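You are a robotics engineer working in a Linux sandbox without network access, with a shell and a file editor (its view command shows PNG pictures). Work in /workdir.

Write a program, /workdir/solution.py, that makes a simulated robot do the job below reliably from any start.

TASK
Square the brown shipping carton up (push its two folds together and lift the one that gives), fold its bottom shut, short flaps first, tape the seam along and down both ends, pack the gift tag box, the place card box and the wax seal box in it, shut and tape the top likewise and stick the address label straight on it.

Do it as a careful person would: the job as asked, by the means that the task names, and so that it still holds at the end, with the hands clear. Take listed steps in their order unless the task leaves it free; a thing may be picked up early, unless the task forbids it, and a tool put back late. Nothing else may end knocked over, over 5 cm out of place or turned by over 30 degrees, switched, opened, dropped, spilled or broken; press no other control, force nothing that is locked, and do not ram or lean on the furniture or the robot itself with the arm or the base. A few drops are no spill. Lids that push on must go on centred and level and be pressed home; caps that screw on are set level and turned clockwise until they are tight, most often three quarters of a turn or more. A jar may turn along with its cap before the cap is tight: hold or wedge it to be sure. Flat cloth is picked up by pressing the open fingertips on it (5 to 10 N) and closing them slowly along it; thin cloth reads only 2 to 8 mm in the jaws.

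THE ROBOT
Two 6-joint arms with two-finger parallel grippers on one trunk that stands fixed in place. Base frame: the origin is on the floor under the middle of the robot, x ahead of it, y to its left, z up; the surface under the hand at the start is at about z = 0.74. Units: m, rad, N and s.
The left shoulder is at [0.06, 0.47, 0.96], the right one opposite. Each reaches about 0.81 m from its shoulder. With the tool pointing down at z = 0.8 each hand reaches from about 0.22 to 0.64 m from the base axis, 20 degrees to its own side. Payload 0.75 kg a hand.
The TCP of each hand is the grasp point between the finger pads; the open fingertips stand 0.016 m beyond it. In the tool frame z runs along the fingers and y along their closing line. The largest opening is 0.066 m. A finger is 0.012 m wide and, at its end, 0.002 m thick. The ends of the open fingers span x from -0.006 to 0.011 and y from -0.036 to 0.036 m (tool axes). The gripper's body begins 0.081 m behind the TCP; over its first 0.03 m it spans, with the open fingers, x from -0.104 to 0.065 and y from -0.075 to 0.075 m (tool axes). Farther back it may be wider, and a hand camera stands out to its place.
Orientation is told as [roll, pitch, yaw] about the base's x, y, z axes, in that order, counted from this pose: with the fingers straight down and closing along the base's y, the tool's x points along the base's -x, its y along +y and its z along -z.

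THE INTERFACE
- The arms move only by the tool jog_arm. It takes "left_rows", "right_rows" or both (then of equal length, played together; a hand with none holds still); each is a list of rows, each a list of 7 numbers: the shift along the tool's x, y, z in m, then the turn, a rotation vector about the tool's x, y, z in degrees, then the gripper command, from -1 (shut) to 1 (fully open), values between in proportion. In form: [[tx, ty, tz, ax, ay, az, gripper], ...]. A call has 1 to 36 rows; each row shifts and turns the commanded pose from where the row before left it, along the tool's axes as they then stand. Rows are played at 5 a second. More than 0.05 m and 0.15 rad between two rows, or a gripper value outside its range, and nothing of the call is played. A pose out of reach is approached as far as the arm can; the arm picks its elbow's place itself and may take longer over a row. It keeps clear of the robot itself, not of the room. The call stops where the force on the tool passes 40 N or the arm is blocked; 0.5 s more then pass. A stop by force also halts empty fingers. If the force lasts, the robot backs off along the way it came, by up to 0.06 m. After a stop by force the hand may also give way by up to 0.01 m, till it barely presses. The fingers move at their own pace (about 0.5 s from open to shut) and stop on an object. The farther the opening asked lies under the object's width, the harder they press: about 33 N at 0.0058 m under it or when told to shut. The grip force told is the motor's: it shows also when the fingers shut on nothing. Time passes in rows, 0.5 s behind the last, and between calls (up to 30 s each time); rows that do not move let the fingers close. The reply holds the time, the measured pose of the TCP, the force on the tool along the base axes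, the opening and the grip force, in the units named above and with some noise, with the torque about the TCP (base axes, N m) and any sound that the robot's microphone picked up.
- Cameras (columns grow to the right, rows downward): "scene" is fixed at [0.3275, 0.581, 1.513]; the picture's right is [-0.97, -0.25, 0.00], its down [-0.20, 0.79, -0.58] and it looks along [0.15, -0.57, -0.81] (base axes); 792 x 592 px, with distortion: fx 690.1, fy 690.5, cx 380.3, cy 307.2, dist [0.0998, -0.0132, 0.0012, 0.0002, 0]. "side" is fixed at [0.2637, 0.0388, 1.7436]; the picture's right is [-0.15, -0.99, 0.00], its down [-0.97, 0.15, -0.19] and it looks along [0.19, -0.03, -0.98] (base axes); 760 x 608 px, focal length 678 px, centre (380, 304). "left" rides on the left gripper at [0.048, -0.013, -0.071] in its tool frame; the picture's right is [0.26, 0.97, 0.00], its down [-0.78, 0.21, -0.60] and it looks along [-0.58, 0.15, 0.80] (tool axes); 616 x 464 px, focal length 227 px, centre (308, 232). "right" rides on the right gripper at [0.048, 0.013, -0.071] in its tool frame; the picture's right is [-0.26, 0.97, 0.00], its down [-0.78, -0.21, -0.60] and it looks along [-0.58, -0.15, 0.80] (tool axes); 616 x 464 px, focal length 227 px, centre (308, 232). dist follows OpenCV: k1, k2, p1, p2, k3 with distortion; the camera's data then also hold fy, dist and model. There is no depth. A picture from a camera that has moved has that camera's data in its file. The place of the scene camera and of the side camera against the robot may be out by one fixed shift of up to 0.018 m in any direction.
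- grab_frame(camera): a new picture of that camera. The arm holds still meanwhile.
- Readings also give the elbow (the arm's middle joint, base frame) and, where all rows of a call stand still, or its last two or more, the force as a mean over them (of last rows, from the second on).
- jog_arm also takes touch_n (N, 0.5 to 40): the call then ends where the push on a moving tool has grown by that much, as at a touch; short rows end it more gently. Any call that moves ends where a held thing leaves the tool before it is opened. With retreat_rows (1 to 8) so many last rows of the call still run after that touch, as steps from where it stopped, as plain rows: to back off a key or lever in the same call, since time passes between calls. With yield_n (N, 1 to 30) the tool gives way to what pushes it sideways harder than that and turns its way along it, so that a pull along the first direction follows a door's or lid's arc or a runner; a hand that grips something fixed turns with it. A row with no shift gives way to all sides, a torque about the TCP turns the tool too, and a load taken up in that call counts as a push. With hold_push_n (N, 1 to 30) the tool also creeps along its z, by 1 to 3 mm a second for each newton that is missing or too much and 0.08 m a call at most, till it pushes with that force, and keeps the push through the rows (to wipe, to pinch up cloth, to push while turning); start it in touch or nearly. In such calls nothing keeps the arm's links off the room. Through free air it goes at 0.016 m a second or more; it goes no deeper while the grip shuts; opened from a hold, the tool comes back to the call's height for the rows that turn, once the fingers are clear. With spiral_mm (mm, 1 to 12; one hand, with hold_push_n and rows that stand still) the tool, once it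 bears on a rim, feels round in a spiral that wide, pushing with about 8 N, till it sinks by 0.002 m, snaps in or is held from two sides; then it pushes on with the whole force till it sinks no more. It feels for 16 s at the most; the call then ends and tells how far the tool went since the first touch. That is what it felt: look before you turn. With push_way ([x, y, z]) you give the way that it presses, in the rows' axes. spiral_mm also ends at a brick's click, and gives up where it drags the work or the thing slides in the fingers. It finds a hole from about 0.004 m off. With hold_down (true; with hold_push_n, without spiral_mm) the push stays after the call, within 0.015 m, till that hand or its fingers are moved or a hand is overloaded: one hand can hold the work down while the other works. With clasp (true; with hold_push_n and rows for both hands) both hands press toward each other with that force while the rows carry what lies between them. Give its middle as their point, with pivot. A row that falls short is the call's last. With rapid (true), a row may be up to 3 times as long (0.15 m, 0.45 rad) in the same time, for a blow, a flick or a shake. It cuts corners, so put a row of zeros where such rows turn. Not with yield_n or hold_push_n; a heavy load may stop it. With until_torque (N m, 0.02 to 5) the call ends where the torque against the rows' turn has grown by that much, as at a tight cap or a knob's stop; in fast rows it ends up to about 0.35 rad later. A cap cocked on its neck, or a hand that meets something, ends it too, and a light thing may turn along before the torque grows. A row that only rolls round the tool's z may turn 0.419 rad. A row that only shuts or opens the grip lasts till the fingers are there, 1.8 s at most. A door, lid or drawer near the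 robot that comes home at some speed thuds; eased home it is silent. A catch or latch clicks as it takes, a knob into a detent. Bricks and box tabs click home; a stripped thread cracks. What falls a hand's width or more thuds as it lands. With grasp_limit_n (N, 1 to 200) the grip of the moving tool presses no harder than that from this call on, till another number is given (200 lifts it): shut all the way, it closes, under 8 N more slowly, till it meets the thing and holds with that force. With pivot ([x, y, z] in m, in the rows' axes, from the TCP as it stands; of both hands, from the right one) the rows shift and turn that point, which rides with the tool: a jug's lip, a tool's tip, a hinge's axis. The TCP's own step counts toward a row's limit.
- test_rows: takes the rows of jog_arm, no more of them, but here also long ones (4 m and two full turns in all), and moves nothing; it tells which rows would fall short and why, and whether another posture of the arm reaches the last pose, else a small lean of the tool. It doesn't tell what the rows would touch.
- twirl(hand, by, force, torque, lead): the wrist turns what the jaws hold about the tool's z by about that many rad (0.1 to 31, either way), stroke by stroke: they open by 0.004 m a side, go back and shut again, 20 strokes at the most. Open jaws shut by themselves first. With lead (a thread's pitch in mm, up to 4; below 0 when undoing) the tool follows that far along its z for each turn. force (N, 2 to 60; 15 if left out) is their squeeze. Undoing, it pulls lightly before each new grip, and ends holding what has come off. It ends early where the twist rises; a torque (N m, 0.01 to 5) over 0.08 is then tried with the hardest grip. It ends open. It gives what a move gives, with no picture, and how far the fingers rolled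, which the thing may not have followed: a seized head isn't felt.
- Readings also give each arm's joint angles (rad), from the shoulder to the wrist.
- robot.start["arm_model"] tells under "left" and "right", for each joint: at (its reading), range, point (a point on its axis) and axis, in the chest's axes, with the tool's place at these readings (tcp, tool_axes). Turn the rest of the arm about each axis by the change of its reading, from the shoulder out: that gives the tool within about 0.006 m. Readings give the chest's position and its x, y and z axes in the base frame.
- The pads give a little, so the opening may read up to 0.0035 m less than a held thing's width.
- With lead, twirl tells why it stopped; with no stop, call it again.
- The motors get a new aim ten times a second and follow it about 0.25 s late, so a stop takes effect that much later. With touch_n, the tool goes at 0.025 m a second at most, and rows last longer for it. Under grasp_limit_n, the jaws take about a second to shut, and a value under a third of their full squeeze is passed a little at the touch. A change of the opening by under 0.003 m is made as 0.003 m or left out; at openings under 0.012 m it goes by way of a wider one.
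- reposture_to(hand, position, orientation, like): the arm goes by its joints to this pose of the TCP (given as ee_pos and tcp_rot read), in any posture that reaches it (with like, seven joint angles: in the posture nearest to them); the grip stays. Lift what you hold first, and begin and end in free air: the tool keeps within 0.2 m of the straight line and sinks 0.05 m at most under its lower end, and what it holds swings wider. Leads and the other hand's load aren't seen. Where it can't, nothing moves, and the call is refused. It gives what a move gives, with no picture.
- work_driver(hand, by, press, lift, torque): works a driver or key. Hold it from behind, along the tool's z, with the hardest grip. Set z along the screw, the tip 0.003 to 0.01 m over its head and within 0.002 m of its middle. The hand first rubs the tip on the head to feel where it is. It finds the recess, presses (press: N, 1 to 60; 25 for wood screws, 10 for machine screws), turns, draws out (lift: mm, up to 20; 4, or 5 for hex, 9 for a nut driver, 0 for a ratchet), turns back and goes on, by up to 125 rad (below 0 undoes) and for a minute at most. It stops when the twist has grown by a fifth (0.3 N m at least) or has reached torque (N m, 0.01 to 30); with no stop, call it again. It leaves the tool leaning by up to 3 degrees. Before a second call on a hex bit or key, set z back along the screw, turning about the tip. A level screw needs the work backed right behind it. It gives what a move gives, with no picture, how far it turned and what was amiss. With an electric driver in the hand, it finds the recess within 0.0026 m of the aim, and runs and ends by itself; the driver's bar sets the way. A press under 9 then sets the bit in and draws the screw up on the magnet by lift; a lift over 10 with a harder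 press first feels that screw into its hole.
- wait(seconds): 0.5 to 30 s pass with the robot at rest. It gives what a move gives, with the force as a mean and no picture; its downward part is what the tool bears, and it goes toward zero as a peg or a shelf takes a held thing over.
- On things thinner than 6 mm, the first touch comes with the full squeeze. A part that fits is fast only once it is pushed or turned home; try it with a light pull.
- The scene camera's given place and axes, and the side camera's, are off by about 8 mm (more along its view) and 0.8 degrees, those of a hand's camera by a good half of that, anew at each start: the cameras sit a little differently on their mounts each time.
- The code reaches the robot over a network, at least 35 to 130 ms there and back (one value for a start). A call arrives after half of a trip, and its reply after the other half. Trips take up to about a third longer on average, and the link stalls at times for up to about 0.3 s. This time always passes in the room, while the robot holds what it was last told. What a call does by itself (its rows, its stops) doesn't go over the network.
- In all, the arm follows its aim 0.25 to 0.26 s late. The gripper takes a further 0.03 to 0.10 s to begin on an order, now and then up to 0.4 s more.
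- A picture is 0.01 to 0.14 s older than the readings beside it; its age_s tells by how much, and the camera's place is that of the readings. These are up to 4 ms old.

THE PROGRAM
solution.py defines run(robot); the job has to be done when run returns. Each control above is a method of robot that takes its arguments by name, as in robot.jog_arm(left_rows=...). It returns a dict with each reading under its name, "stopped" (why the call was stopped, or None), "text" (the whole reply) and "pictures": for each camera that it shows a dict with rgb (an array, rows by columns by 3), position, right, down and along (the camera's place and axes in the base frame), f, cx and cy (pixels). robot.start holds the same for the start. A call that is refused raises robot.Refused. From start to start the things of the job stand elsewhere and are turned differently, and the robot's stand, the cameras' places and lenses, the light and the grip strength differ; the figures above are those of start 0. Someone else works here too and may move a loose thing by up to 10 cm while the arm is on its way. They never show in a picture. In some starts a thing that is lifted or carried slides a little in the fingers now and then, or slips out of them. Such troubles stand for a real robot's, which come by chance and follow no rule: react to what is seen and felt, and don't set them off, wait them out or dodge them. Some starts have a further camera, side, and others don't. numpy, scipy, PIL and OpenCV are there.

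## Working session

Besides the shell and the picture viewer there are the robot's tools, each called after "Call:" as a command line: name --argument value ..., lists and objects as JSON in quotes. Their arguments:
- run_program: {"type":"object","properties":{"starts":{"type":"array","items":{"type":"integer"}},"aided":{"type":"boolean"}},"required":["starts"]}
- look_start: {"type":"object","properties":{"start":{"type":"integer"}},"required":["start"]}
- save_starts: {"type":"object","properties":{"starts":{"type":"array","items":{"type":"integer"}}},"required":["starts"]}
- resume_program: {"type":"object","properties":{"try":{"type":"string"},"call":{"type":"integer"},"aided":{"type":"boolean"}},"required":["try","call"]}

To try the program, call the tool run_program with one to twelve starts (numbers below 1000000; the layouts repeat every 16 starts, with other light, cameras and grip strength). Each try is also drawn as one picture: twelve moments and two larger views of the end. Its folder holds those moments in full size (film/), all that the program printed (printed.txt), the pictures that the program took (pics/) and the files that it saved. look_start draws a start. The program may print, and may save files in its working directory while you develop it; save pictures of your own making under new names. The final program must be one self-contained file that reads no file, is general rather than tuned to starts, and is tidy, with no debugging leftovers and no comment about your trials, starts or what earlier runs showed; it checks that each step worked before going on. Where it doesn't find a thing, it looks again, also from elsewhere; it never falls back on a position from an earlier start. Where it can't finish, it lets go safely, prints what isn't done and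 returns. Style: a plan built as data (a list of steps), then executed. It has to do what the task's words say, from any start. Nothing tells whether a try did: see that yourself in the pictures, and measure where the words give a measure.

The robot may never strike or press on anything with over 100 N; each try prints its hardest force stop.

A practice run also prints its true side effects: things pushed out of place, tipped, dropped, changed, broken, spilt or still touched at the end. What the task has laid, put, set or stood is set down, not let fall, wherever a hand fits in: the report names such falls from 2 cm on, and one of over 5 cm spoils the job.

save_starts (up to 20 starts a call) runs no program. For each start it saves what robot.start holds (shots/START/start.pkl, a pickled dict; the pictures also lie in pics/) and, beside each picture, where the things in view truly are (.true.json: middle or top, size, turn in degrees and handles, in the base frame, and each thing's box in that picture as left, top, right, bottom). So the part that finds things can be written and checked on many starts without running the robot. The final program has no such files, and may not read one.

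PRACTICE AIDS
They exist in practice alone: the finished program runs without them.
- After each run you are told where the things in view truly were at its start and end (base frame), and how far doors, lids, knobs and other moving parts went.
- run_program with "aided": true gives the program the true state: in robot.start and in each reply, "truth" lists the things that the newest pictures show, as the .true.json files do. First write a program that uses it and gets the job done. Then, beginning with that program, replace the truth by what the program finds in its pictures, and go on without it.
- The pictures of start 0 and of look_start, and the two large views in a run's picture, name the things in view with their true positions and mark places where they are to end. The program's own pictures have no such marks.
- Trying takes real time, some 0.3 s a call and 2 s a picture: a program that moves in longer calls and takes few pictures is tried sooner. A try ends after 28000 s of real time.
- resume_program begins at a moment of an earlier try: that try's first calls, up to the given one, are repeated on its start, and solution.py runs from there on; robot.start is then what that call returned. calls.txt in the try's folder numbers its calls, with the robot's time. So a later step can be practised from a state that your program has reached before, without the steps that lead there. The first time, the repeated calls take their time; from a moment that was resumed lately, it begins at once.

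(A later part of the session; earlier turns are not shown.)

```bash
cd /workdir && cat src/e_shapes.py src/f_cell.py src/k_fold.py src/l_tape.py src/z_dev.py; cat mk last dry.py
```

```text
# ---------------------------------------------------------------- the shapes of the arms

def hand_blocks(opening):
    fingers = [span(x, sorted((k * opening / 2, k * (opening / 2 + thick))), z) for k in (-1, 1) for x, thick, z in (
        ((-0.002, 0.009), 0.003, (0.008, 0.016)), ((-0.007, 0.014), 0.009, (-0.006, 0.008)),
        ((-0.015, 0.021), 0.017, (-0.026, -0.006)), ((-0.027, 0.033), 0.028, (-0.07, -0.026)))]
    return fingers + [span((-0.03, 0.045), (-0.075, 0.075), (-0.1, -0.07)), span((0.035, 0.062), (-0.025, 0.025), (-0.09, -0.068)),
                      span((-0.105, -0.03), (-0.022, 0.022), (-0.14, -0.095)), span((-0.035, 0.035), (-0.04, 0.04), (-0.225, -0.1))]


def arm_blocks(arm, q):
    """The hand with what it holds, the forearm and the upper arm at these joint readings."""
    points, axes, tcp = chain(arm.hand, q + arm.error[:6])
    links = [(Pose((a + b) / 2, aim(b - a, axes[1])), vec(0.032, 0.03, norm(b - a) / 2)) for a, b in (points[2:4], points[1:3])]
    return placed(Pose(arm.error[6:9]), placed(tcp, hand_blocks(0.034 + 0.032 * arm.grip) + arm.held) + links)


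def clearance(some, others):
    """A lower bound on the distance between two lists of blocks; below 0 where they overlap."""
    (pa, Ra, ha), (pb, Rb, hb) = ((np.array([p.p for p, _ in blocks]), np.array([p.R.T for p, _ in blocks]),
                                   np.array([half for _, half in blocks])) for blocks in (some, others))
    Ra, Rb = np.broadcast_arrays(Ra[:, None], Rb[None])
    crossed = np.cross(Ra[:, :, :, None], Rb[:, :, None]).reshape(*Ra.shape[:2], 9, 3)
    length = norm(crossed, axis=-1, keepdims=True)
    axes = np.concatenate([Ra, Rb, np.where(length > 1e-3, crossed / (length + 1e-12), EZ)], 2)
    reach = ((np.abs(axes @ Ra.swapaxes(2, 3)) * ha[:, None, None]).sum(-1)
             + (np.abs(axes @ Rb.swapaxes(2, 3)) * hb[None, :, None]).sum(-1))
    return (np.abs((axes * (pb[None] - pa[:, None])[:, :, None]).sum(-1)) - reach).max(-1).min()
# ---------------------------------------------------------------- getting about

def slant(toward, degrees):
    """The direction that leans so far from straight down."""
    return np.asarray(toward) * np.sin(rad(degrees)) - EZ * np.cos(rad(degrees))


def pressing(point, normal, R, finger=0.0):
    """The pose in which the shut fingertips, or the one so far along y, just touch a face at that point."""
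    return tips_at(point + normal * (np.abs(normal @ R)[:2] @ (0.005, 0.0015 if finger else 0.003)) - finger * R[:, 1], R)


class Way:
    """Of several paths of poses for an arm, the one that it follows with the most ease, and its posture at the start."""

    def __init__(self, arm, paths, obstacles=()):
        self.arm, self.path, self.q, self.ease, self.choice = arm, None, None, -np.inf, None
        for k, path in enumerate(paths):
            for q in arm.postures(path[0], arm.aim):
                track = arm.trace(path, q)
                if track is None:
                    continue
                ease = min(0.3, *(arm.ease(q) for q in track)) - 0.003 * np.abs(q - arm.aim).sum() - 0.04 * k / len(paths)
                if obstacles and ease > self.ease:
                    ease += 20 * min(0, *(clearance(arm_blocks(arm, q), obstacles) - 0.008 for q in track))
                if ease > self.ease:
                    self.path, self.q, self.ease, self.choice = path, q, ease, k


class Cell(Rig):
    """The rig, and what is known of the things on the table."""

    def __init__(self, robot):
        super().__init__(robot)
        self.things = {}

    @property
    def carton(self):
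        return self.things["carton"]

    def obstacles(self, *but):
        """The blocks of the robot's body, the leaflet behind the mat and the things, but for those named."""
        x, y, _ = self.mat
        blocks = [span((-0.2, 0.17), (-0.35, 0.35), (0.5, 0.84)), span((x + 0.245, x + 0.5), (y - 0.3, y + 0.3), (0.7, 1.0))]
        return blocks + [block for name, thing in self.things.items() if name not in but for block in thing.blocks()]

    def travel(self, goals):
        """Goes through free air to joint readings ({arm: q}), with the arms raised on the way as far as is needed."""
        fixed = self.obstacles() + [span((0.1, 1), (-1, 1), (0.5, TABLE))]

        def room(qs):
            left, right = (arm_blocks(arm, qs.get(arm, arm.aim)) for arm in (self.left, self.right))
            moving = (left if self.left in goals else []) + (right if self.right in goals else [])
            return min(clearance(moving, fixed), clearance(left, right))

        def least_room(routes):
            return min(room({arm: route[k] + (route[k + 1] - route[k]) * t for arm, route in routes.items()})
                       for k, count in enumerate((3, 12, 3)) for t in (np.arange(count) + 0.5) / count)

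        need, tried = min(0.03, room({}), room(goals)) - 0.003, []
        for first, last in ((0, 0), (0, 0.2), (0.2, 0), (0.2, 0.2), (0.2, 0.45), (0.45, 0.2), (0.45, 0.45), (0.7, 0.7)):
            routes = {arm: [arm.aim, arm.aim - first * np.eye(6)[1], q - last * np.eye(6)[1], q] for arm, q in goals.items()}
            tried.append((least_room(routes), routes))
            if tried[-1][0] >= need:
                break
        least, routes = max(tried, key=lambda t: t[0])
        if least < min(0, need):
            raise Trouble("there is no clear way for the arms")
        self.swing({arm: route[1:] for arm, route in routes.items()})

    def begin(self, *ways):
        """Takes the arms to the start of their ways and on to the second pose, where they settle."""
        if any(way.path is None for way in ways):
            raise Trouble("the work is out of reach")
        self.travel({way.arm: way.q for way in ways})
        self.move({way.arm: way.path[1] for way in ways})
        self.settle(*(way.arm for way in ways))

    def watch(self, middle, *arms):
        """Takes the hands, clear over everything, to where their cameras see the work."""
        goals = {}
        for arm in arms or self.arms.values():
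            toward = unit(vec(0.6, -0.8 * arm.side, 0))
            pose = tips_at(vec(middle[0], middle[1], TABLE + 0.31) - 0.25 * toward, aim(slant(toward, 24), -toward))
            goals[arm] = arm.postures(pose, vec(0, 0, 0, 0, 1.3, 0))[0]
        self.travel(goals)
        for arm in goals:
            if arm.adrift:
                self.sync(arm, arm.aim)

    def views(self):
        return [self.look(name) for name in (*self.fixed, *SIDE)]
# ---------------------------------------------------------------- folding an end shut

def on_flap(carton, k, angle, radius, shift, R, force=0.0, off=0.0, finger=0.0):
    """The pose that pushes on a standing carton's flap, folded so far, at that distance from its crease."""
    hinge, t = carton.hinge(k), rad(angle)
    normal = hinge.R @ vec(-np.cos(t), 0, np.sin(t))
    point = hinge(radius * vec(np.sin(t), 0, np.cos(t))) + (CARD / 2 + off) * normal + shift
    return pressing(point, normal, R, finger).pushing(-force * normal)


def flap_path(carton, k, last, radius, shift, axes, force, finger=0.0):
    """From clear above a flap onto it, and round with it to the last angle; axes(angle) gives the hand's axes."""
    first = min(deg(carton.flaps[k]), last - 20)

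    def at(angle, force=0.0, off=0.0):
        return on_flap(carton, k, angle, radius, shift, axes(angle), force, off, finger)

    angles = np.linspace(first, last, int((last - first) / 12) + 2)
    return [at(first, off=0.03) + 0.04 * EZ, at(first, off=0.018)] + [at(a, force * min(1, (a - first) / 45)) for a in angles]


def short_way(carton, arm, last, across):
    inward = arm.side * carton.u
    return Way(arm, [flap_path(carton, 2 + arm.side, last, 0.05, across * carton.w, lambda a: aim(slant(inward, 50 - a / 8), -inward), 5)])


def holding_way(carton, arm, shift=0.0):
    """One open finger presses the short flap on its side down; then the hand rights itself, a finger on each flap."""
    inward, k = arm.side * carton.u, 2 + arm.side

    def axes(lean):
        return aim(rot(rad(8) * carton.u) @ slant(inward, lean), -carton.w)

    finger, where = -0.0345 * np.sign(axes(0)[:, 1] @ inward), 0.046 * carton.w + shift * inward
    path = flap_path(carton, k, 97, 0.0725, where, lambda a: axes(28), 3.5, finger)
    return Way(arm, [path + [on_flap(carton, k, 97, 0.0725, where, axes(lean), force, 0, finger) for lean, force in ((17, 3.5), (6, 7))]])


def pinching_way(carton, arm, k, last=78):
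    """The fingers take a long flap by its end and turn it about its crease."""
    inward, first = arm.side * carton.u, min(deg(carton.flaps[k]), 50)

    def at(angle, lean, roll):
        flap = carton.hinge(k) @ Pose(R=rot(rad(angle) * EY))
        z = inward * np.sin(rad(lean)) - flap.R[:, 2] * np.cos(rad(lean))
        return tips_at(flap(0.048 * EZ) - 0.076 * inward, aim(z, roll * flap.R[:, 2]))

    paths = []
    for lean, roll in ((65, -1), (65, 1), (75, -1), (75, 1)):
        start = at(first, lean, roll)
        back = start + -0.045 * start.R[:, 2]
        paths.append([back + 0.03 * EZ, back, start] + [at(a, lean, roll).pushing(-(3 + a / 25) * EZ) for a in np.linspace(first, last, 9)[1:]])
    return Way(arm, paths)
# ---------------------------------------------------------------- taping a seam

END, TAIL = LENGTH / 2 + CARD, 0.045
GUN_HOLD = tips_at(vec(-0.072, -0.0276, -0.0155), aim(slant(EX, 42), -EX))


def gun_on(carton, hold, along, depth, face, lean, force=0.0, off=0.0):
    """The hand's pose with the gun's roller on the seam's line, so far along it to the left and so far below the top.
    face is -90 on the right end, 0 on the top and 90 on the left end; lean is the gun's slope."""
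    ahead = -carton.u
    normal = ahead * np.sin(rad(face)) + EZ * np.cos(rad(face))
    nose, side = -(ahead * np.cos(rad(lean)) + EZ * np.sin(rad(lean))), np.cross(EZ, ahead)
    R = np.column_stack([nose, np.cross(side, nose), side])
    roller = carton.top + along * ahead - depth * EZ + (ROLLER_RADIUS + off) * normal
    return (Pose(roller - R @ ROLLER, R) @ hold).pushing(-force * normal + 0.2 * force * np.cross(side, normal))


# The gun's way, leg by leg: along, depth, face, lean, force and how far off the carton.
GUN_LEGS = {
    "wait": [(0.13, 0, 0, 42, 0, 0.13)],
    "over": [(0.02, 0, 0, 44, 0, 0.12), (-0.07, 0, 0, 46, 0, 0.09), (-END, 0, -25, 50, 0, 0.05), (-END, 0, -90, 60, 0, 0.014),
             (-END, TAIL, -90, 69, 0, 0.012)],
    "start": [(-END, TAIL, -90, 70, 0), (-END, TAIL, -90, 70, 7, -0.006), (-END, 0.022, -90, 67, 7, -0.006), (-END, 0, -90, 62, 6, -0.005),
              (-END, 0, -60, 60, 6, -0.003), (-END, 0, -30, 58, 7, -0.001), (-END, 0, 0, 57, 8), (-0.08, 0, 0, 57, 9), (-0.05, 0, 0, 57, 9)],
    "along": [(-0.025, 0, 0, 56, 9), (0.0, 0, 0, 53, 9), (0.03, 0, 0, 48, 9), (0.055, 0, 0, 44, 9), (0.08, 0, 0, 40, 9)],
    "edge": [(END, 0, 0, 36, 8), (END + 0.014, 0, 0, 34, 7), (END + 0.024, 0.003, 0, 33, 5), (END, 0.004, 90, 33, 0, 0.006)],
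    "down": [(END, 0.005, 90, 33, 3), (END, 0.007, 90, 33, 6, -0.003), (END, 0.022, 90, 33, 6, -0.003), (END, TAIL - 0.005, 90, 33, 6, -0.003)],
    "cut": [(END, TAIL - 0.005, 90, 44, 6, -0.003), (END, TAIL - 0.005, 90, 55, 6, -0.003)],
    "away": [(END, TAIL, 90, 50, 0, 0.02), (END, 0, 90, 45, 0, 0.025), (END, 0, 10, 42, 0, 0.1)]}


def gun_legs(carton, arm, hold):
    """The tracks of the gun's legs, and by how much of the allowed slack the gun has to be turned askew."""
    path = [gun_on(carton, hold, *where) for leg in GUN_LEGS.values() for where in leg]
    track, worst = arm.bend(path, hold.inv()(ROLLER), carton.level.R @ np.diag(rad(vec(4, 2, 8))))
    entries = iter(zip(track, (pose.push for pose in path)))
    return {name: [next(entries) for _ in leg] for name, leg in GUN_LEGS.items()}, worst


def flat_on(carton, along, turn, across, height, force=0.0):
    """The pose in which the back of the shut fingers lies flat across the seam."""
    way = rot(rad(turn) * EZ) @ carton.w
    R = aim(slant(way, 70), EZ)
    return Pose(carton.top - along * carton.u + across * carton.w + height * EZ - R @ vec(-0.001, 0, 0.016), R).pushing(-force * EZ)


def shutting_path(carton, along, turn):
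    """The fingers come down flat on both long flaps, and go with the far one's edge till both are shut."""
    first = min(carton.flaps[2], rad(70))
    path = [flat_on(carton, along, turn, 0.014 + FLAP * (1 - np.sin(a)), FLAP * np.cos(a), 14 * (a - first) / (np.pi / 2 - first))
            for a in np.linspace(first, np.pi / 2, 5)]
    return [path[0] + (0.04 * EZ - 0.06 * carton.w), path[0] + 0.018 * EZ] + path


def backstop(carton, off, force=0.0):
    """The pose in which the open fingertips bear on the right end, either side of the tape."""
    R = aim(slant(-carton.u, 55), EZ)
    return tips_at(carton.top + (END + 0.003 + off) * carton.u - 0.035 * EZ, R).pushing(-force * carton.u)
# ---- dev harness
import os, sys, pickle, time
np.set_printoptions(precision=4, suppress=True, linewidth=200)
LOG=[]; TRUTH={}; NCALL=[0]
def short(n): return n.replace('brown shipping carton','C').replace(' ','_')
class Spy:
    def __init__(s,robot): s._r=robot; s.start=robot.start; s.Refused=robot.Refused; s.rig=None; s.note(robot.start)
    def note(s,rep):
        for t in rep.get('truth',[]): TRUTH[short(t['name'])]=dict(t,call=NCALL[0])
    def __getattr__(s,name):
        def f(**kw):
            rep=getattr(s._r,name)(**kw); NCALL[0]+=1; s.note(rep)
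            if rep['stopped']: print(f'[{NCALL[0]}] STOP',rep['stopped'][:110])
            extra=[l for l in rep['text'].split('\n') if not l.startswith(('stops so far','t:','left_','right_','chest','left joints','right joints','stopped','taken'))]
            if extra: print(f'[{NCALL[0]}]   >>',extra)
            LOG.append(dict(n=NCALL[0],name=name,state=state(s.rig) if s.rig else None,kw={k:v for k,v in kw.items() if not k.endswith('_rows')},hands=[k[:-5] for k in kw if k.endswith('_rows')],
                rep={k:v for k,v in rep.items() if k!='pictures'},
                cams={k:{a:b for a,b in c.items() if a!='rgb'} for k,c in rep.get('pictures',{}).items()},
                arms={h:dict(aim=a.aim.copy(),trend=a.trend.copy(),bias=a.bias.copy(),cmd=(a.command.p,a.command.R),err=a.error.copy(),load=a.load,push=a.push.copy()) for h,a in s.rig.arms.items()} if s.rig else None))
            for k,c in rep.get('pictures',{}).items():
                os.makedirs('im',exist_ok=True); cv2.imwrite(f'im/{NCALL[0]:03d}_{k}.png',np.asarray(c['rgb'])[...,::-1])
            return rep
        return f
def plain(o):
    if isinstance(o,Arm): return {'@':'ArmRef','hand':o.hand}
    if type(o).__name__ in globals() and hasattr(o,'__dict__'): return {'@':type(o).__name__,**{k:plain(v) for k,v in o.__dict__.items()}}
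    if isinstance(o,dict): return {k:plain(v) for k,v in o.items()}
    if isinstance(o,(list,tuple)): return type(o)(plain(v) for v in o)
    return o
def unplain(o,rig=None):
    if isinstance(o,dict):
        if o.get('@')=='ArmRef': return rig.arms[o['hand']]
        if '@' in o:
            x=object.__new__(globals()[o['@']]); x.__dict__.update({k:unplain(v,rig) for k,v in o.items() if k!='@'}); return x
        return {k:unplain(v,rig) for k,v in o.items()}
    if isinstance(o,(list,tuple)): return type(o)(unplain(v,rig) for v in o)
    return o
def state(rig):
    return pickle.loads(pickle.dumps(dict(n=NCALL[0],truth=TRUTH,arms={h:plain(a.__dict__) for h,a in rig.arms.items()},rig=plain({k:v for k,v in rig.__dict__.items() if k not in('robot','reply','arms','left','right')}))))
def checkpoint(rig,name):
    pickle.dump(state(rig),open(f'ck_{name}.pkl','wb')); print(f'== checkpoint {name} call {NCALL[0]} t={rig.reply.get("t")}')
def restore(robot,path):
    if isinstance(path,tuple):
        import glob
        d=glob.glob(f'/workdir/runs/{path[0]:03d}_*')[0]; e=[e for e in pickle.load(open(d+'/log.pkl','rb')) if e['n']==path[1]][0]
        st=e.get('state')
        if st is None:
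            st=pickle.load(open(sorted(glob.glob(d+'/ck_*.pkl'))[0],'rb')); st['n']=e['n']
            for h,a in e['arms'].items(): st['arms'][h].update(aim=a['aim'],trend=a['trend'],bias=a['bias'],command=plain(Pose(*a['cmd'])),push=a['push'],load=a['load'])
    else: st=pickle.load(open(path,'rb'))
    rig=object.__new__(Cell); rig.things={}; rig.robot=robot; rig.arms={}; rig.reply=robot.start if robot else {}
    for h,d in st['arms'].items():
        a=object.__new__(Arm); a.point=TIP; a.held=[]; a.adrift=False; a.__dict__.update(unplain(d)); rig.arms[h]=a
    rig.left,rig.right=rig.arms['left'],rig.arms['right']; rig.__dict__.update(unplain(st['rig'],rig)); NCALL[0]=st['n']; TRUTH.update(st['truth'])
    if robot and 'left_ee_pos' in robot.start and robot.start.get('t'):
        for a in rig.arms.values(): a.read(robot.start)
    return rig
def say(rig,tag,*arms):
    for a in arms or rig.arms.values():
        p,g=a.pose,a.goal
        print(f"[{NCALL[0]} t={rig.reply['t']}] {tag} {a.hand[0]} tip{np.round(p(TIP),3)} e{np.round((p(TIP)-g(TIP))*1e3,1)} r{np.round(deg(rotvec(p.R@g.R.T)),1)} F{a.force} gap{a.opening}")
def tcarton(tag=''):
    c=TRUTH.get('C_inside'); n=max(v['call'] for v in TRUTH.values())
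    print('   ',tag,c['top'],c['yaw'],' '.join(f"{k[2:].replace('_flap','').replace('_bottom','B').replace('_top','T').replace('_wall','W')}={v['now']:.0f}" for k,v in sorted(TRUTH.items()) if 'now' in v and v['call']>=n-1))
def draw(view,blocks,col=(255,0,0),k=1,im=None):
    if im is None: im=cv2.resize(view.rgb[...,::-1],None,fx=k,fy=k,interpolation=cv2.INTER_CUBIC)
    for pose,half in blocks:
        P=pose(CORNERS*half)
        if view.depth(P).min()<0.005: continue
        uv=np.int32(((view.project(P)+0.5)*k-0.5)*16)
        for i in range(8):
            for j in range(i):
                if np.sum(CORNERS[i]!=CORNERS[j])==1: cv2.line(im,tuple(uv[i]),tuple(uv[j]),col,1,cv2.LINE_AA,4)
    return im
def crop(view,im,centre,size,k=1,out=480):
    uv=(view.project(centre)+0.5)*k; r=size/2*view.f[0]/view.depth(centre)*k
    M=np.array([[out/2/r,0,out/2-uv[0]*out/2/r],[0,out/2/r,out/2-uv[1]*out/2/r]])
    return cv2.warpAffine(im,M,(out,out),flags=cv2.INTER_CUBIC)
def snap(rig,*names):
    return [rig.look(n) for n in names or rig.fixed]
def run(robot):
    sys.stdout=open('out.txt','w',buffering=1)
    spy=Spy(robot)
    rig=restore(spy,RESUME) if RESUME else Cell(spy)
    spy.rig=rig
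    try: main(rig)
    except Exception as e:
        import traceback; traceback.print_exc(file=sys.stdout)
    finally: pickle.dump(LOG,open('log.pkl','wb'))
RESUME=None
def ortho(view,origin,a,b,ra,rb,k=3000,grid=0.01):
    A=np.arange(ra[0],ra[1],1/k); B=np.arange(rb[1],rb[0],-1/k)
    P=origin+A[None,:,None]*a+B[:,None,None]*b
    uv=view.project(P).astype(np.float32); im=cv2.remap(np.ascontiguousarray(view.rgb[...,::-1]),uv[...,0],uv[...,1],cv2.INTER_CUBIC)
    if grid:
        ov=im.copy()
        for t in np.arange(np.ceil(ra[0]/grid),ra[1]/grid):
            x=int((t*grid-ra[0])*k); cv2.line(ov,(x,0),(x,im.shape[0]),(255,0,0) if t%5 else (0,0,255),1)
            if t%2==0: cv2.putText(im,f'{t*grid*1000:.0f}',(x-12,12),0,0.4,(0,0,255)); cv2.putText(ov,f'{t*grid*1000:.0f}',(x-12,12),0,0.4,(0,0,255))
        for t in np.arange(np.ceil(rb[0]/grid),rb[1]/grid):
            y=int((rb[1]-t*grid)*k); cv2.line(ov,(0,y),(im.shape[1],y),(255,0,0) if t%5 else (0,0,255),1)
            if t%2==0: cv2.putText(im,f'{t*grid*1000:.0f}',(0,y+4),0,0.4,(0,0,255)); cv2.putText(ov,f'{t*grid*1000:.0f}',(0,y+4),0,0.4,(0,0,255))
        im=cv2.addWeighted(im,0.7,ov,0.3,0)
    return im

SHOTS=[]
def shot(rig,name,centre,size=0.2,tag='',out=380,flip=False):
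    v=rig.look(name); im=crop(v,np.ascontiguousarray(v.rgb[...,::-1]),np.asarray(centre,float),size,1,out)
    if flip: im=np.ascontiguousarray(im[::-1,::-1])
    cv2.putText(im,f'{NCALL[0]} {tag}',(4,16),0,0.5,(0,0,255),2); SHOTS.append(im)
    S=SHOTS+[np.zeros_like(im)]*(-len(SHOTS)%4); cv2.imwrite('shots.png',np.vstack([np.hstack(S[i:i+4]) for i in range(0,len(S),4)])); return v
def lying(x): return level(x)+CARD*EZ
def tilt(d,t): return d*np.sin(rad(t))-EZ*np.cos(rad(t))
def show(views,blocks,centre,size=0.45,tag='',out=380):
    for v in views:
        im=crop(v,draw(v,blocks,k=2),np.asarray(centre,float),size,2,out)
        cv2.putText(im,f'{NCALL[0]} {tag}',(4,16),0,0.5,(0,0,255),2); SHOTS.append(im)
    S=SHOTS+[np.zeros_like(im)]*(-len(SHOTS)%4); cv2.imwrite('shots.png',np.vstack([np.hstack(S[i:i+4]) for i in range(0,len(S),4)]))
def cs(c): return f'{c.stance} {np.round(c.x[:2],4)} {np.round(deg(c.x[2:]),1)}'
def keep(views,name): pickle.dump([plain({k:v for k,v in dict(name=w.name,rgb=w.rgb,f=w.f,c=w.c,dist=w.dist,pose=w.pose,white=w.white).items()}) for w in views],open(f'views_{name}.pkl','wb'))
def kept(path):
    out=[]
    for d in unplain(pickle.load(open(path,'rb'))): out.append(View(d['name'],dict(rgb=d['rgb'],f=d['f'][0],fy=d['f'][1],cx=d['c'][0],cy=d['c'][1],dist=d['dist']),d['pose'],d['white']))
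    return out

def gun_err(cell,tag,c=None,off=vec(0.0055,-0.003,0)):
    g=TRUTH['red_tape_gun']; L=cell.left; P=L.pose@GUN_HOLD.inv(); c=c or cell.carton
    h=vec(*g['handles'][0])-g['centre']; a=lambda v: deg(np.arctan2(v[2],-v@c.u)); d=a(h)-a(P.R@vec(-0.0934,-0.0173,0))
    roller=vec(*g['centre'])+off+P.R@rot(-rad(d)*EZ)@vec(0.1375,-0.0505,0); loc=lambda p: np.round(c.level.R.T@(p-c.top)*1e3).astype(int)
    print(f'[{NCALL[0]}] {tag} lean',round(a(-P.R[:,0])),'+',round(d,1),'roller',loc(P(ROLLER)),loc(roller),'skew',round(g['yaw']-deg(c.x[2])),'F',np.round(c.level.R.T@L.force),'gap',L.opening,'C',TRUTH['C']['centre'][:2],TRUTH['C']['yaw'])
def qs(q): return np.round(deg(q)).astype(int)
#!/bin/bash
cd /workdir; cat src/[a-y]_*.py src/z_dev.py > lib.py; cat lib.py "$@" > solution.py; python3 -m py_compile solution.py
#!/bin/bash
cd /workdir; for d in $(ls -d runs/* | tail -${1:-1}); do echo "## $d"; cut -c1-${W:-200} $d/out.txt; cp $d/shots.png v/s.png 2>/dev/null; done
# kinematic dry run of solution.py (RESUME runs only): arms reach their aim exactly
import sys,os,io; os.environ["DRY"]="1"
os.makedirs('/tmp/dry',exist_ok=True)
ns={}; exec(compile(open('/workdir/solution.py').read(),'solution.py','exec'),ns); os.chdir('/tmp/dry')
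np=ns['np']; import pickle
START=pickle.load(open('/workdir/shots/15/start.pkl','rb'))
class Fake:
    start=START; Refused=Exception; t=0
    def rep(s,pics={}):
        r=dict(stopped=None,text='',t=round(s.t,1),pictures=pics)
        for h,a in rig.arms.items():
            p=ns['forward'](h,a.aim); r[h+'_ee_pos']=p.p; r[h+'_tcp_rot']=ns['Rotation'].from_matrix(p.R@ns['DOWN']).as_euler('xyz')
            r[h+'_joint angles']=np.insert(a.aim,2,0); r[h+'_finger_gap']=0.02; r[h+'_wrist_force']=[0,0,0]; r[h+'_wrist_torque']=[0,0,0]; r[h+'_grip_force']=0
        return r
    def jog_arm(s,**k): s.t+=0.6+0.2*len(k.get('left_rows') or k.get('right_rows')); return s.rep()
    def wait(s,seconds): s.t+=seconds; return s.rep()
    def reposture_to(s,**k): return s.rep()
    def grab_frame(s,camera): return s.rep({camera:START['pictures'][camera]})
rig=ns['restore'](Fake(),ns['RESUME']); rig.reply=rig.robot.rep()
out=sys.stdout
if '-v' not in sys.argv: sys.stdout=io.StringIO()
try: ns['main'](rig); print('dry ok, t=',rig.robot.t,file=out)
except Exception:
    import traceback; print(''.join(traceback.format_exc().splitlines(True)[3:])[-900:],file=out)
```

View /workdir/start0/pics/000_scene.png

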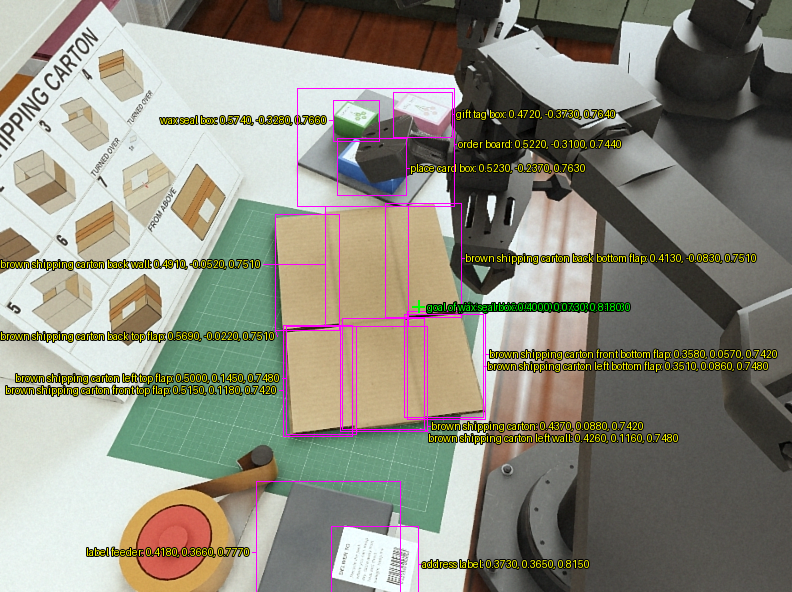

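```bash
cd /workdir && for n in 022 033 038 039; do echo "######## $n"; awk '/^def gun_err|^def tilt|^def ortho/{f=0} {a[NR]=$0} /^RESUME *= *[^N]/{s=NR} END{for(i=s;i<=NR;i++)print a[i]}' runs/${n}_*/solution.py | tail -45; done
```

```text
######## 022
RESUME='/workdir/runs/017_start15/ck_cal.pkl'
def main(rig):
    L,R=rig.left,rig.right
    C=lying(rig.flat); u,v=C.R[:,0],C.R[:,1]; o=vec(*C.p[:2],TABLE)
    def tilt(d,t): return d*np.sin(rad(t))-EZ*np.cos(rad(t))
    def at(p,R,E): return Pose(p-R@E,R)
    EP,EM=vec(0.004,0,0.016),vec(-0.001,0,0.016)
    def RL(t): return aim(tilt(v,t),-u)
    def RR(t): return aim(tilt(-u,t),u)
    pl=o+0.025*u-0.13*v; pr=o+0.262*u-0.03*v
    L.grip=-1; R.grip=-1; T=43
    rig.swing({L:at(pl+0.08*EZ,RL(T),EP),R:at(pr+0.08*EZ,RR(14),EM)})
    rig.move({L:at(pl+0.02*EZ,RL(T),EP),R:at(pr+0.02*EZ,RR(14),EM)}); rig.settle(L,R); say(rig,'above')
    rig.move({L:at(pl+0.008*EZ,RL(T),EP),R:at(pr+0.004*EZ,RR(14),EM)},0.05); say(rig,'down'); snap(rig,'side'); tcarton()
    def th(): return TRUTH['C_left_wall']['now']
    rig.move({L:at(pl+0.016*v+0.008*EZ,RL(T),EP)},0.02); say(rig,'wedge',L); tcarton(); snap(rig,'left','side')
    L.push=-8*EZ+1.5*v
    rig.move({L:at(pl+0.016*v+0.005*EZ,RL(T),EP)},0.02); say(rig,'press',L); tcarton(); snap(rig,'left','side')
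    def arc(t,r=0.148): return o+(0.106+r*np.cos(rad(t)))*u+(r*np.sin(rad(t))-0.002)*EZ-0.03*v
    R.push=-3*u
    for t in (2,8,18,30,45,60):
        rig.move({R:at(arc(t),RR(14+t*0.8),EM)},0.05); say(rig,f'lift{t}',R); tcarton(th())
        if th()<t-12: snap(rig,'left','scene','side'); return
    def arc2(t,r=0.135): return o+0.105*u+0.0035*EZ+r*(np.cos(rad(t))*u+np.sin(rad(t))*EZ)+0.004*(np.sin(rad(t))*u-np.cos(rad(t))*EZ)-0.03*v
    R.push=-1*u
    snap(rig,'scene','side')
    checkpoint(rig,'sq')
    for top in (70,90,110,130,150):
        rig.move({R:[at(arc2(t),RR(60),TIP) for t in range(70,top+1,10)]},0.08); say(rig,f'to{top}',R); tcarton(th())
        if th()<30: return
        if top in (90,130): snap(rig,'scene','side')
        for t in range(top-10,30,-10):
            rig.move({R:at(arc2(t),RR(60),TIP)},0.1); print('  back',t,th())
            if th()>t+12: break
######## 033
RESUME='/workdir/runs/032_start15/ck_squared.pkl'
def main(rig):
    L,R=rig.left,rig.right; W=vec(0.46,0,0)
    V=survey(rig,W); keep(V,'slant'); t=time.time()
    c,sc,sup=find_carton(V,'lying',rad(np.arange(10,101,15)),np.zeros(4),rig.mat,rad(-90)); print(cs(c),sc,sup,time.time()-t); tcarton()
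    show(V,c.blocks(),c.level((0.03,0,0.05)))
    u,v=c.u,c.w; r=0.045
    p=c.pose((-0.105+r*np.cos(c.shear),0,r*np.sin(c.shear)+0.004)); RL=aim(slant(u,18),-u)
    rig.move({L:[tips_at(p+0.15*EZ-0.015*u,RL),tips_at(p-0.015*u,RL)]}); rig.settle(L)
    rig.move({L:tips_at(p+0.09*u,RL)},0.06); say(rig,'pushed',L)
    rig.move({L:tips_at(p+0.05*u+0.2*EZ,RL)})
    V=survey(rig,W)
    c,sc,sup=find_carton(V,'lying',rad(np.arange(10,101,15)),np.zeros(4),rig.mat,rad(-90)); print(cs(c),sc,sup); tcarton()
    show(V,c.blocks(),c.level((0.03,0,0.05)))
    rig.carton=c; checkpoint(rig,'pushed')
    o,u,v=c.level.p,c.u,c.w
    def wall(t,r=0.135): 
        a=rad(t); return tips_at(o+0.105*u+CARD*EZ+r*(np.cos(a)*u+np.sin(a)*EZ)+0.004*(np.sin(a)*u-np.cos(a)*EZ),aim(slant(-u,min(60,15+0.8*t)),u))
    EP=vec(0.008,0,0.016); RL=aim(slant(v,53),-EZ); pin=Pose(o-0.107*v+CARD*EZ-RL@EP,RL); L.point=EP
    t0=deg(c.shear); R.grip=-1
    rig.move({L:[pin+(0.2*EZ-0.05*v),pin+(0.02*EZ-0.03*v)],R:[wall(t0)+(0.05*u+0.12*EZ),wall(t0)+0.04*u]}); rig.settle(L,R)
    rig.move({L:pin+0.008*EZ},0.08); rig.move({L:pin},0.04); L.push=-10*EZ; rig.move({L:pin+-0.001*EZ},0.02); say(rig,'pin',L); shot(rig,'left',pin.p,0.2,flip=True)
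    R.push=-2*u
    rig.move({R:[wall(t) for t in np.linspace(t0,136,11)]},0.1); rig.call('wait',seconds=8); say(rig,'bent'); shot(rig,'side',o,0.5); tcarton()
    R.push=0*u
    rig.move({R:[wall(t) for t in (120,105,90,78)]},0.1)
    L.push=0*EZ; rig.move({L:[pin+0.008*EZ,pin+(0.03*EZ-0.04*v),pin+(0.2*EZ-0.06*v)],R:[R.goal,R.goal+(0.04*u+0.03*EZ),R.goal+(0.06*u+0.12*EZ)]})
    V=survey(rig,W); keep(V,'square')
    c,sc,sup=find_carton(V,'lying',rad(np.arange(10,101,15)),np.zeros(4),rig.mat,rad(-90)); print(cs(c),sc,sup); tcarton()
    show(V[2:],c.blocks(),c.level((0.0,0,0.08)))
    rig.carton=c; checkpoint(rig,'square')
######## 038
RESUME='/workdir/runs/017_start15/ck_cal.pkl'
def main(rig):
    L,R=rig.left,rig.right
    C=lying(rig.flat); u,v=C.R[:,0],C.R[:,1]; o=vec(*C.p[:2],TABLE)
    for a in (L,R): a.grip=0.5
    for name,vv,d in (('wall',0,-0.03*v),('flap',-0.08,0.03*v)):
        P={L:tips_at(o-0.04*u+vv*v+0.007*EZ,aim(slant(u,20),-u)),R:tips_at(o+0.18*u+vv*v+0.007*EZ,aim(slant(-u,20),u))}
        rig.swing({a:p+0.08*EZ for a,p in P.items()}); rig.move({a:p+0.015*EZ for a,p in P.items()}); rig.settle(L,R)
        for a in P: a.push=-6*EZ
        rig.move(P,0.03); say(rig,name); tcarton()
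        for k in (0.5,1):
            for a in P: a.push=-6*EZ+3*unit(d)
            rig.move({a:p+k*d for a,p in P.items()},0.03); say(rig,name); tcarton()
        for a in P: a.push=0*EZ
        rig.move({a:p+(d+0.05*EZ) for a,p in P.items()},0.1); tcarton()
######## 039
RESUME='/workdir/runs/033_start15/ck_square.pkl'
def main(rig):
    L,R=rig.left,rig.right
    c=Carton('lying',vec(0.5026,0.0175,rad(-84.3),rad(86.2)))
    u,v=c.u,c.w
    top=WIDTH*np.sin(c.shear)+CARD/2
    al=rad(25)
    G=tips_at(vec(-0.01,-0.1215+0.026,top),aim(vec(np.sin(al),np.cos(al),0),-vec(np.cos(al),-np.sin(al),0)))
    P0=c.pose@G; back=-0.045*P0.R[:,2]
    L.grip=0.2
    rig.swing({L:L.solve(P0+(back+0.08*EZ),vec(0,0,0,-2,1.3,1))}); rig.move({L:P0+back}); rig.settle(L)
    rig.move({L:P0},0.08); say(rig,'at',L); shot(rig,'scene',P0.p,0.4,'at')
    rig.grip({L:-1},3); say(rig,'grip',L); tcarton()
    piv=vec(0,0.1215,-CARD); p0=c.pose(piv); p1=vec(0.44,0.03,TABLE)-0.078*v
    def held(th):
        Rm=c.pose.R@rot(-rad(th)*EX)
        s=np.clip(th/75,0,1)
        return Pose(p0+(p1-p0)*s-Rm@piv,Rm)@G
    for a,b in ((0,30),(30,60),(60,90)):
        rig.move({L:[held(t) for t in np.arange(a+5,b+1,5)]},0.1); say(rig,f'th{b}',L); shot(rig,'scene',vec(0.48,0,0.85),0.5,f'{b}'); tcarton()
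    rig.grip({L:0.3},2); rig.move({L:L.goal+-0.06*L.goal.R[:,2]},0.1)
    views=survey(rig,vec(0.45,0.02))
    c,s=find_carton(views,'upturned',[rad(90)],[0]*4,vec(0.45,0.02),[c.x[2]]); print(cs(c),s); tcarton()
    show(views,c.blocks(),vec(0.45,0.02,0.85))
    rig.cx=c.x; checkpoint(rig,'stand')
```

```bash
cd /workdir && for n in 052 053 055 058 059; do echo "######## $n"; awk '{a[NR]=$0} /^RESUME *= *[^N]/{s=NR} END{for(i=s;i<=NR;i++)print a[i]}' runs/${n}_*/solution.py | tail -50; done
```

```text
######## 052
RESUME='/workdir/runs/046_start15/ck_taped.pkl'
def main(rig):
    L,R=rig.left,rig.right
    c=Carton('upturned',rig.cx); u,w=c.u,c.w
    P=vec(0,WIDTH/2+CARD,0); A=(L,R)
    def hand(a,th,back=0,off=0):
        F=(c.level+-back*w)@Pose(P,rot(-rad(th)*EX)); f=vec(a.side,0,0)
        G=F(vec(-a.side*(LENGTH/2+CARD+off)-0.057/np.tan(c.shear),-WIDTH+0.015,0.15))
        b=rad(10); z=a.side*u*np.cos(b)-EZ*np.sin(b)
        return tips_at(G,aim(z,F.R@EY))
    def ez(tag): print(tag,[np.round((a.pose(TIP)-a.goal(TIP))*1e3,1) for a in A],[a.force for a in A],TRUTH['C_inside']['top'],[np.round(deg(a.aim)) for a in A])
    def press(F):
        for a in A: a.push=F*a.side*u
        rig.play({a:[a.aim]*2 for a in A})
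    for a in A: a.grip=-1
    rig.swing({a:a.solve(hand(a,0,0,0.04)+0.1*EZ,vec(0,0,0,-1.3,-1.3,-1)) for a in A})
    rig.move({a:hand(a,0,0,0.015) for a in A}); rig.settle(L,R)
    rig.move({a:hand(a,0) for a in A},0.04); press(8); ez('clasp'); shot(rig,'scene',vec(0.44,0.04,0.88),0.6,'clasp')
    B=0.11
    rig.follow({a:[hand(a,t) for t in (4,8,12,16)] for a in A}); rig.move({a:hand(a,16,B) for a in A},0.1); ez('dragged'); shot(rig,'scene',vec(0.44,0.04,0.88),0.6,'dragged')
    rig.follow({a:[hand(a,t,B) for t in range(20,56,5)] for a in A}); ez('55'); shot(rig,'scene',vec(0.44,0.04,0.88),0.6,'55')
    rig.follow({a:[hand(a,t,B) for t in (60,65,70,75,80,84,87,90)] for a in A}); ez('90'); shot(rig,'scene',vec(0.44,0.04,0.88),0.6,'90')
    press(0)
    rig.move({a:[hand(a,90,B,0.025),hand(a,90,B,0.04)+0.12*EZ] for a in A})
    views=survey(rig,c.x); keep(views,'tipped'); tcarton()
    mid=c.level.p+(0.0785-B+FLAP+HEIGHT/2)*w
    c,s=find_carton(views,'lying',[rad(90)],[0]*4,mid,[c.x[2]]); print(cs(c),s,mid); tcarton()
    show(views,c.blocks(),vec(0.45,0.02,0.85))
    rig.cx=c.x; checkpoint(rig,'tipped')
    u,v=c.u,c.w
    top=WIDTH*np.sin(c.shear)+CARD/2
    al=rad(25)
    G=tips_at(vec(-0.01,-0.1215+0.026,top),aim(vec(np.sin(al),np.cos(al),0),-vec(np.cos(al),-np.sin(al),0)))
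    P0=c.pose@G; back=-0.045*P0.R[:,2]
    L.grip=0.2
    rig.swing({L:L.solve(P0+(back+0.08*EZ),vec(0,0,0,-2,1.3,1))}); rig.move({L:P0+back}); rig.settle(L)
    rig.move({L:P0},0.08); say(rig,'at',L); shot(rig,'scene',P0.p,0.4,'at')
    rig.grip({L:-1},3); say(rig,'grip',L); tcarton()
    piv=vec(0,0.049,-CARD); p0=c.pose(piv); p1=vec(0.41,0.0,TABLE)-0.078*v
    def held(th):
        Rm=c.pose.R@rot(-rad(th)*EX)
        s=np.clip((th-10)/55,0,1)
        return Pose(p0+(p1-p0)*s-Rm@piv,Rm)@G
    for a,b in ((0,45),(45,90)):
        rig.move({L:[held(t) for t in np.arange(a+5,b+1,5)]},0.1); say(rig,f'th{b}',L); shot(rig,'scene',vec(0.48,0,0.85),0.5,f'{b}'); tcarton()
    rig.grip({L:0.3},2); rig.move({L:L.goal+-0.06*L.goal.R[:,2]},0.1)
    views=survey(rig,vec(0.42,0.02)); keep(views,'upright')
    c,s=find_carton(views,'upright',[rad(90)],[0]*4,vec(0.42,0.02),[c.x[2]]); print(cs(c),s); tcarton()
    show(views[1:2],c.blocks(),vec(0.42,0.02,0.85))
    rig.cx=c.x; checkpoint(rig,'upright')
######## 053
RESUME=(52,241)
def main(rig):
    L,R=rig.left,rig.right
    c=Carton('upturned',rig.cx); u,w=c.u,c.w
    P=vec(0,WIDTH/2+CARD,0); A=(L,R)
    def hand(a,th,back=0,off=0):
        F=(c.level+-back*w)@Pose(P,rot(-rad(th)*EX)); f=vec(a.side,0,0)
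        G=F(vec(-a.side*(LENGTH/2+CARD+off)-0.057/np.tan(c.shear),-WIDTH+0.015,0.15))
        b=rad(10); z=a.side*u*np.cos(b)-EZ*np.sin(b)
        return tips_at(G,aim(z,F.R@EY))
    def ez(tag): print(tag,[np.round((a.pose(TIP)-a.goal(TIP))*1e3,1) for a in A],[a.force for a in A],TRUTH['C_inside']['top'],[np.round(deg(a.aim)) for a in A])
    def press(F):
        for a in A: a.push=F*a.side*u
        rig.play({a:[a.aim]*2 for a in A})
    B=0.15
    rig.move({a:hand(a,55,B) for a in A},0.08)
    rig.follow({a:[hand(a,t,B) for t in (60,65,70,75,80,84,87,90)] for a in A}); ez('90'); shot(rig,'scene',vec(0.44,0.04,0.88),0.6,'90')
    press(0)
    rig.move({a:[hand(a,90,B,0.025),hand(a,90,B,0.04)+0.12*EZ] for a in A})
    views=survey(rig,c.x); keep(views,'tipped'); tcarton()
    mid=c.level.p+(0.0785-B+FLAP+HEIGHT/2)*w
    c,s=find_carton(views,'lying',[rad(90)],[0]*4,mid,[c.x[2]]); print(cs(c),s,mid); tcarton()
    show(views,c.blocks(),vec(0.45,0.02,0.85))
    rig.cx=c.x; checkpoint(rig,'tipped')
    u,v=c.u,c.w
    top=WIDTH*np.sin(c.shear)+CARD/2
    al=rad(25)
    G=tips_at(vec(-0.01,-0.1215+0.026,top),aim(vec(np.sin(al),np.cos(al),0),-vec(np.cos(al),-np.sin(al),0)))
    P0=c.pose@G; back=-0.045*P0.R[:,2]
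    L.grip=0.2
    rig.swing({L:L.solve(P0+(back+0.08*EZ),vec(0,0,0,-2,1.3,1))}); rig.move({L:P0+back}); rig.settle(L)
    rig.move({L:P0},0.08); say(rig,'at',L); shot(rig,'scene',P0.p,0.4,'at')
    rig.grip({L:-1},3); say(rig,'grip',L); tcarton()
    piv=vec(0,0.049,-CARD); p0=c.pose(piv); p1=vec(0.41,0.0,TABLE)-0.078*v
    def held(th):
        Rm=c.pose.R@rot(-rad(th)*EX)
        s=np.clip((th-10)/55,0,1)
        return Pose(p0+(p1-p0)*s-Rm@piv,Rm)@G
    for a,b in ((0,45),(45,90)):
        rig.move({L:[held(t) for t in np.arange(a+5,b+1,5)]},0.1); say(rig,f'th{b}',L); shot(rig,'scene',vec(0.48,0,0.85),0.5,f'{b}'); tcarton()
    rig.grip({L:0.3},2); rig.move({L:L.goal+-0.06*L.goal.R[:,2]},0.1)
    views=survey(rig,vec(0.42,0.02)); keep(views,'upright')
    c,s=find_carton(views,'upright',[rad(90)],[0]*4,vec(0.42,0.02),[c.x[2]]); print(cs(c),s); tcarton()
    show(views[1:2],c.blocks(),vec(0.42,0.02,0.85))
    rig.cx=c.x; checkpoint(rig,'upright')
######## 055
RESUME='/workdir/runs/053_start15/ck_upright.pkl'
def main(rig):
    L,R=rig.left,rig.right
    c=Carton('upright',rig.cx); off=vec(0.0055,-0.003,0)
    for name,ub,sig in (('gift_tag_box',0.056,18),('place_card_box',-0.054,-18),('wax_seal_box',0,0)):
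        t=TRUTH[name]; size=vec(*t['size']); yaw=rad(t['yaw']); g=26
        wb=0.075-0.008-size[1]/2; d=0.042-wb
        hold=tips_at(vec(0,d,size[2]/2-0.012),aim(slant(EY,g),-EY))
        opts=[Pose(vec(*t['centre'])+off,rot((yaw+k*np.pi)*EZ))@hold for k in (0,1)]
        opts=[(P,R.solve(P,vec(0,0,0,0,1.3,0))) for P in opts]; print([None if q is None else np.round(deg(q)) for _,q in opts])
        P,q=max([o for o in opts if o[1] is not None],key=lambda o:o[1][2]+0.3*o[1][4])
        R.grip=1
        rig.swing({R:R.solve(P+vec(-0.03,0,0.12),q)}); rig.move({R:P+0.03*EZ}); rig.settle(R); rig.move({R:P},0.08); say(rig,'at',R)
        rig.grip({R:-1},6,grasp_limit_n=12); say(rig,'grip',R); print(rig.reply['right_grip_force'])
        rig.move({R:[P+0.04*EZ,P+vec(-0.09,0,0.2)]})
        def put(ub,sig,h,dw=0):
            s=rad(sig); zc=0.7475+size[0]/2*abs(np.sin(s))+size[2]/2*np.cos(s)-TABLE+h
            return c.level@Pose(vec(ub,wb+dw,zc),rot(-s*EY))@hold
        rig.swing({R:R.solve(put(0,-12,0.185),vec(0,0,0,0,1.3,0))})
        rig.move({R:[put(0,-8,0.12),put(ub*0.6,sig,0.06)]},0.15); rig.settle(R); say(rig,'in',R); shot(rig,'side',c.level.p+0.1*EZ,0.4,'in')
        rig.move({R:put(ub,sig,0.03)},0.06); say(rig,'30',R); tcarton()
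        for h in (0.02,0.01,0.002):
            rig.move({R:put(ub,sig,h)},0.04); say(rig,f'{h}',R); tcarton()
        shot(rig,'scene',c.level.p+0.1*EZ,0.4,'down'); shot(rig,'right',R.pose.p,0.2,'down',flip=True); print(TRUTH[name])
        rig.grip({R:min(1,(size[0]+0.008-0.002)/0.032-1)},3); say(rig,'open',R)
        rig.move({R:[put(ub*0.8,sig,0.03),put(ub*0.6,sig,0.06),put(0,-8,0.12),put(0,-12,0.17)]},0.1)
        rig.swing({R:watching(R,c.level.p)})
        shot(rig,'side',c.level.p+0.05*EZ,0.3,'out'); print(TRUTH[name]); tcarton()
    checkpoint(rig,'packed')
######## 058
RESUME='/workdir/runs/055_start15/ck_packed.pkl'
def main(cell):
    rig=cell; L,R=rig.left,rig.right
    cell.things['carton']=Carton('upright',rig.cx)
    def refit(fl,sp):
        cell.things['carton']=Carton('upright',np.r_[cell.carton.x[:4],rad(fl)]); cell.watch(cell.carton.x); V=cell.views()
        c,s=cell.carton.fitted(V,[0.01,0.01,0.1,0.1,*sp]); print(cs(c),s); tcarton(); cell.things['carton']=c; return c,V
    def flaps(*v): cell.things['carton']=Carton('upright',np.r_[cell.carton.x[:4],rad(v)])
    c=cell.carton; mid=c.level.p+0.1*EZ
    ways=[short_way(c,a,100,0) for a in (L,R)]; L.grip=R.grip=-1
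    cell.begin(*ways); cell.move({w.arm:w.path[2:] for w in ways},0.1); say(rig,'folded'); tcarton(); cell.call('wait',seconds=3)
    cell.move({w.arm:[p+0*EZ for p in w.path[:-6:-1]]+[w.path[-5]+0.05*EZ] for w in ways},0.15)
    c,V=refit([0,58,0,58],[0.1,0.2,0.1,0.2]); show(V[1:],c.blocks(),mid,0.3)
    if 'DRY' in os.environ: flaps(0,58,0,58); c=cell.carton
    checkpoint(rig,'pre')
    H,F=L,R; hold,short,near,far=holding_way(c,H),short_way(c,F,93,-0.02),long_way(c,F,0),long_way(c,H,2)
    print([(round(w.ease,2),w.choice) for w in (hold,short,near,far)])
    H.grip=1
    cell.begin(hold,short); say(rig,'begin')
    cell.move({H:hold.path[2:-2],F:short.path[2:]},0.08); say(rig,'folded'); tcarton(); flaps(0,93,0,93)
    cell.move({H:hold.path[-2:]},0.05); say(rig,'hold',H); tcarton(); shot(rig,H.hand,H.pose(TIP),0.13,'hold',flip=True)
    checkpoint(rig,'hold')
    cell.move({F:[F.goal+0.01*EZ,F.goal+(0.07*EZ-0.06*F.side*c.u)]},0.1); say(rig,'F off',H); tcarton(); shot(rig,H.hand,H.pose(TIP),0.13,'alone',flip=True)
    cell.begin(near); cell.move({F:near.path[2:-3]},0.1); say(rig,'60'); shot(rig,'scene',mid,0.35,'60'); tcarton()
    cell.move({H:[H.goal+0.015*EZ,H.goal+(0.1*EZ-0.03*H.side*c.u)]},0.1)
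    cell.move({F:near.path[-3:]+[near.path[-1].pushing(-11*EZ)]},0.1); say(rig,'90',F); shot(rig,'scene',mid,0.35,'90'); tcarton(); flaps(90,90,0,90)
    H.grip=-1; cell.begin(far); cell.move({H:far.path[2:]+[far.path[-1].pushing(-11*EZ)]},0.1); say(rig,'far'); shot(rig,'scene',mid,0.35,'far'); tcarton()
    cell.call('wait',seconds=6)
    cell.move({w.arm:[p+0*EZ for p in w.path[:-7:-1]]+[w.path[-6]+0.05*EZ] for w in (near,far)},0.1)
    c,V=refit([45,90,45,90],[0.2,0.01,0.2,0.01]); keep(V,'shut'); show(V[1:],c.blocks(),mid,0.35)
    checkpoint(rig,'top')
######## 059
RESUME='/workdir/runs/058_start15/ck_hold.pkl'
def main(cell):
    rig=cell; L,R=rig.left,rig.right
    def refit(fl,sp):
        cell.things['carton']=Carton('upright',np.r_[cell.carton.x[:4],rad(fl)]); cell.watch(cell.carton.x); V=cell.views()
        c,s=cell.carton.fitted(V,[0.01,0.01,0.1,0.1,*sp]); print(cs(c),s); tcarton(); cell.things['carton']=c; return c,V
    def flaps(*v): cell.things['carton']=Carton('upright',np.r_[cell.carton.x[:4],rad(v)])
    c=cell.carton; mid=c.level.p+0.1*EZ
    H,F=L,R; near,far=pinching_way(c,F,0),pinching_way(c,H,2)
    print([(round(w.ease,2),w.choice,qs(w.q)) for w in (near,far)])
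    cell.move({F:[F.goal+0.01*EZ,F.goal+(0.07*EZ-0.06*F.side*c.u)]},0.1)
    def clr(tag,a):
        A=arm_blocks(a,a.aim); print('   clr',tag,round(clearance(arm_blocks(L,L.aim),arm_blocks(R,R.aim))*1e3),round(clearance(A[8:],cell.carton.blocks())*1e3),qs(a.aim))
    for w,k in ((near,0),(far,2)):
        a=w.arm; a.grip=grip_for(0.03)
        cell.begin(w); cell.move({a:w.path[2]},0.08); clr('in',a); cell.grip(a,0,3,grasp_limit_n=200); say(rig,'pinch',a); tcarton(); shot(rig,'side',mid,0.35,'pinch')
        cell.move({a:w.path[3:6]},0.1); say(rig,'30',a); tcarton()
        cell.move({a:w.path[6:]},0.1); say(rig,'78',a); tcarton(); flaps(78,90,39*k,90); clr('78',a); shot(rig,'scene',mid,0.35,'78')
        if a is F: cell.move({H:[H.goal+0.015*EZ,H.goal+(0.1*EZ-0.03*H.side*c.u)]},0.1); tcarton()
    cell.call('wait',seconds=5); checkpoint(rig,'pinched')
    cell.move({w.arm:[p+0*EZ for p in w.path[:-5:-1]] for w in (near,far)},0.1); tcarton()
    L.grip=R.grip=grip_for(0.02); cell.stay([L,R],2)
    cell.move({a:a.goal+-0.05*a.goal.R[:,2] for a in (L,R)},0.1)
    c,V=refit([45,90,45,90],[0.2,0.01,0.2,0.01]); keep(V,'shut'); show(V,c.blocks(),mid,0.35)
    checkpoint(rig,'top')
```

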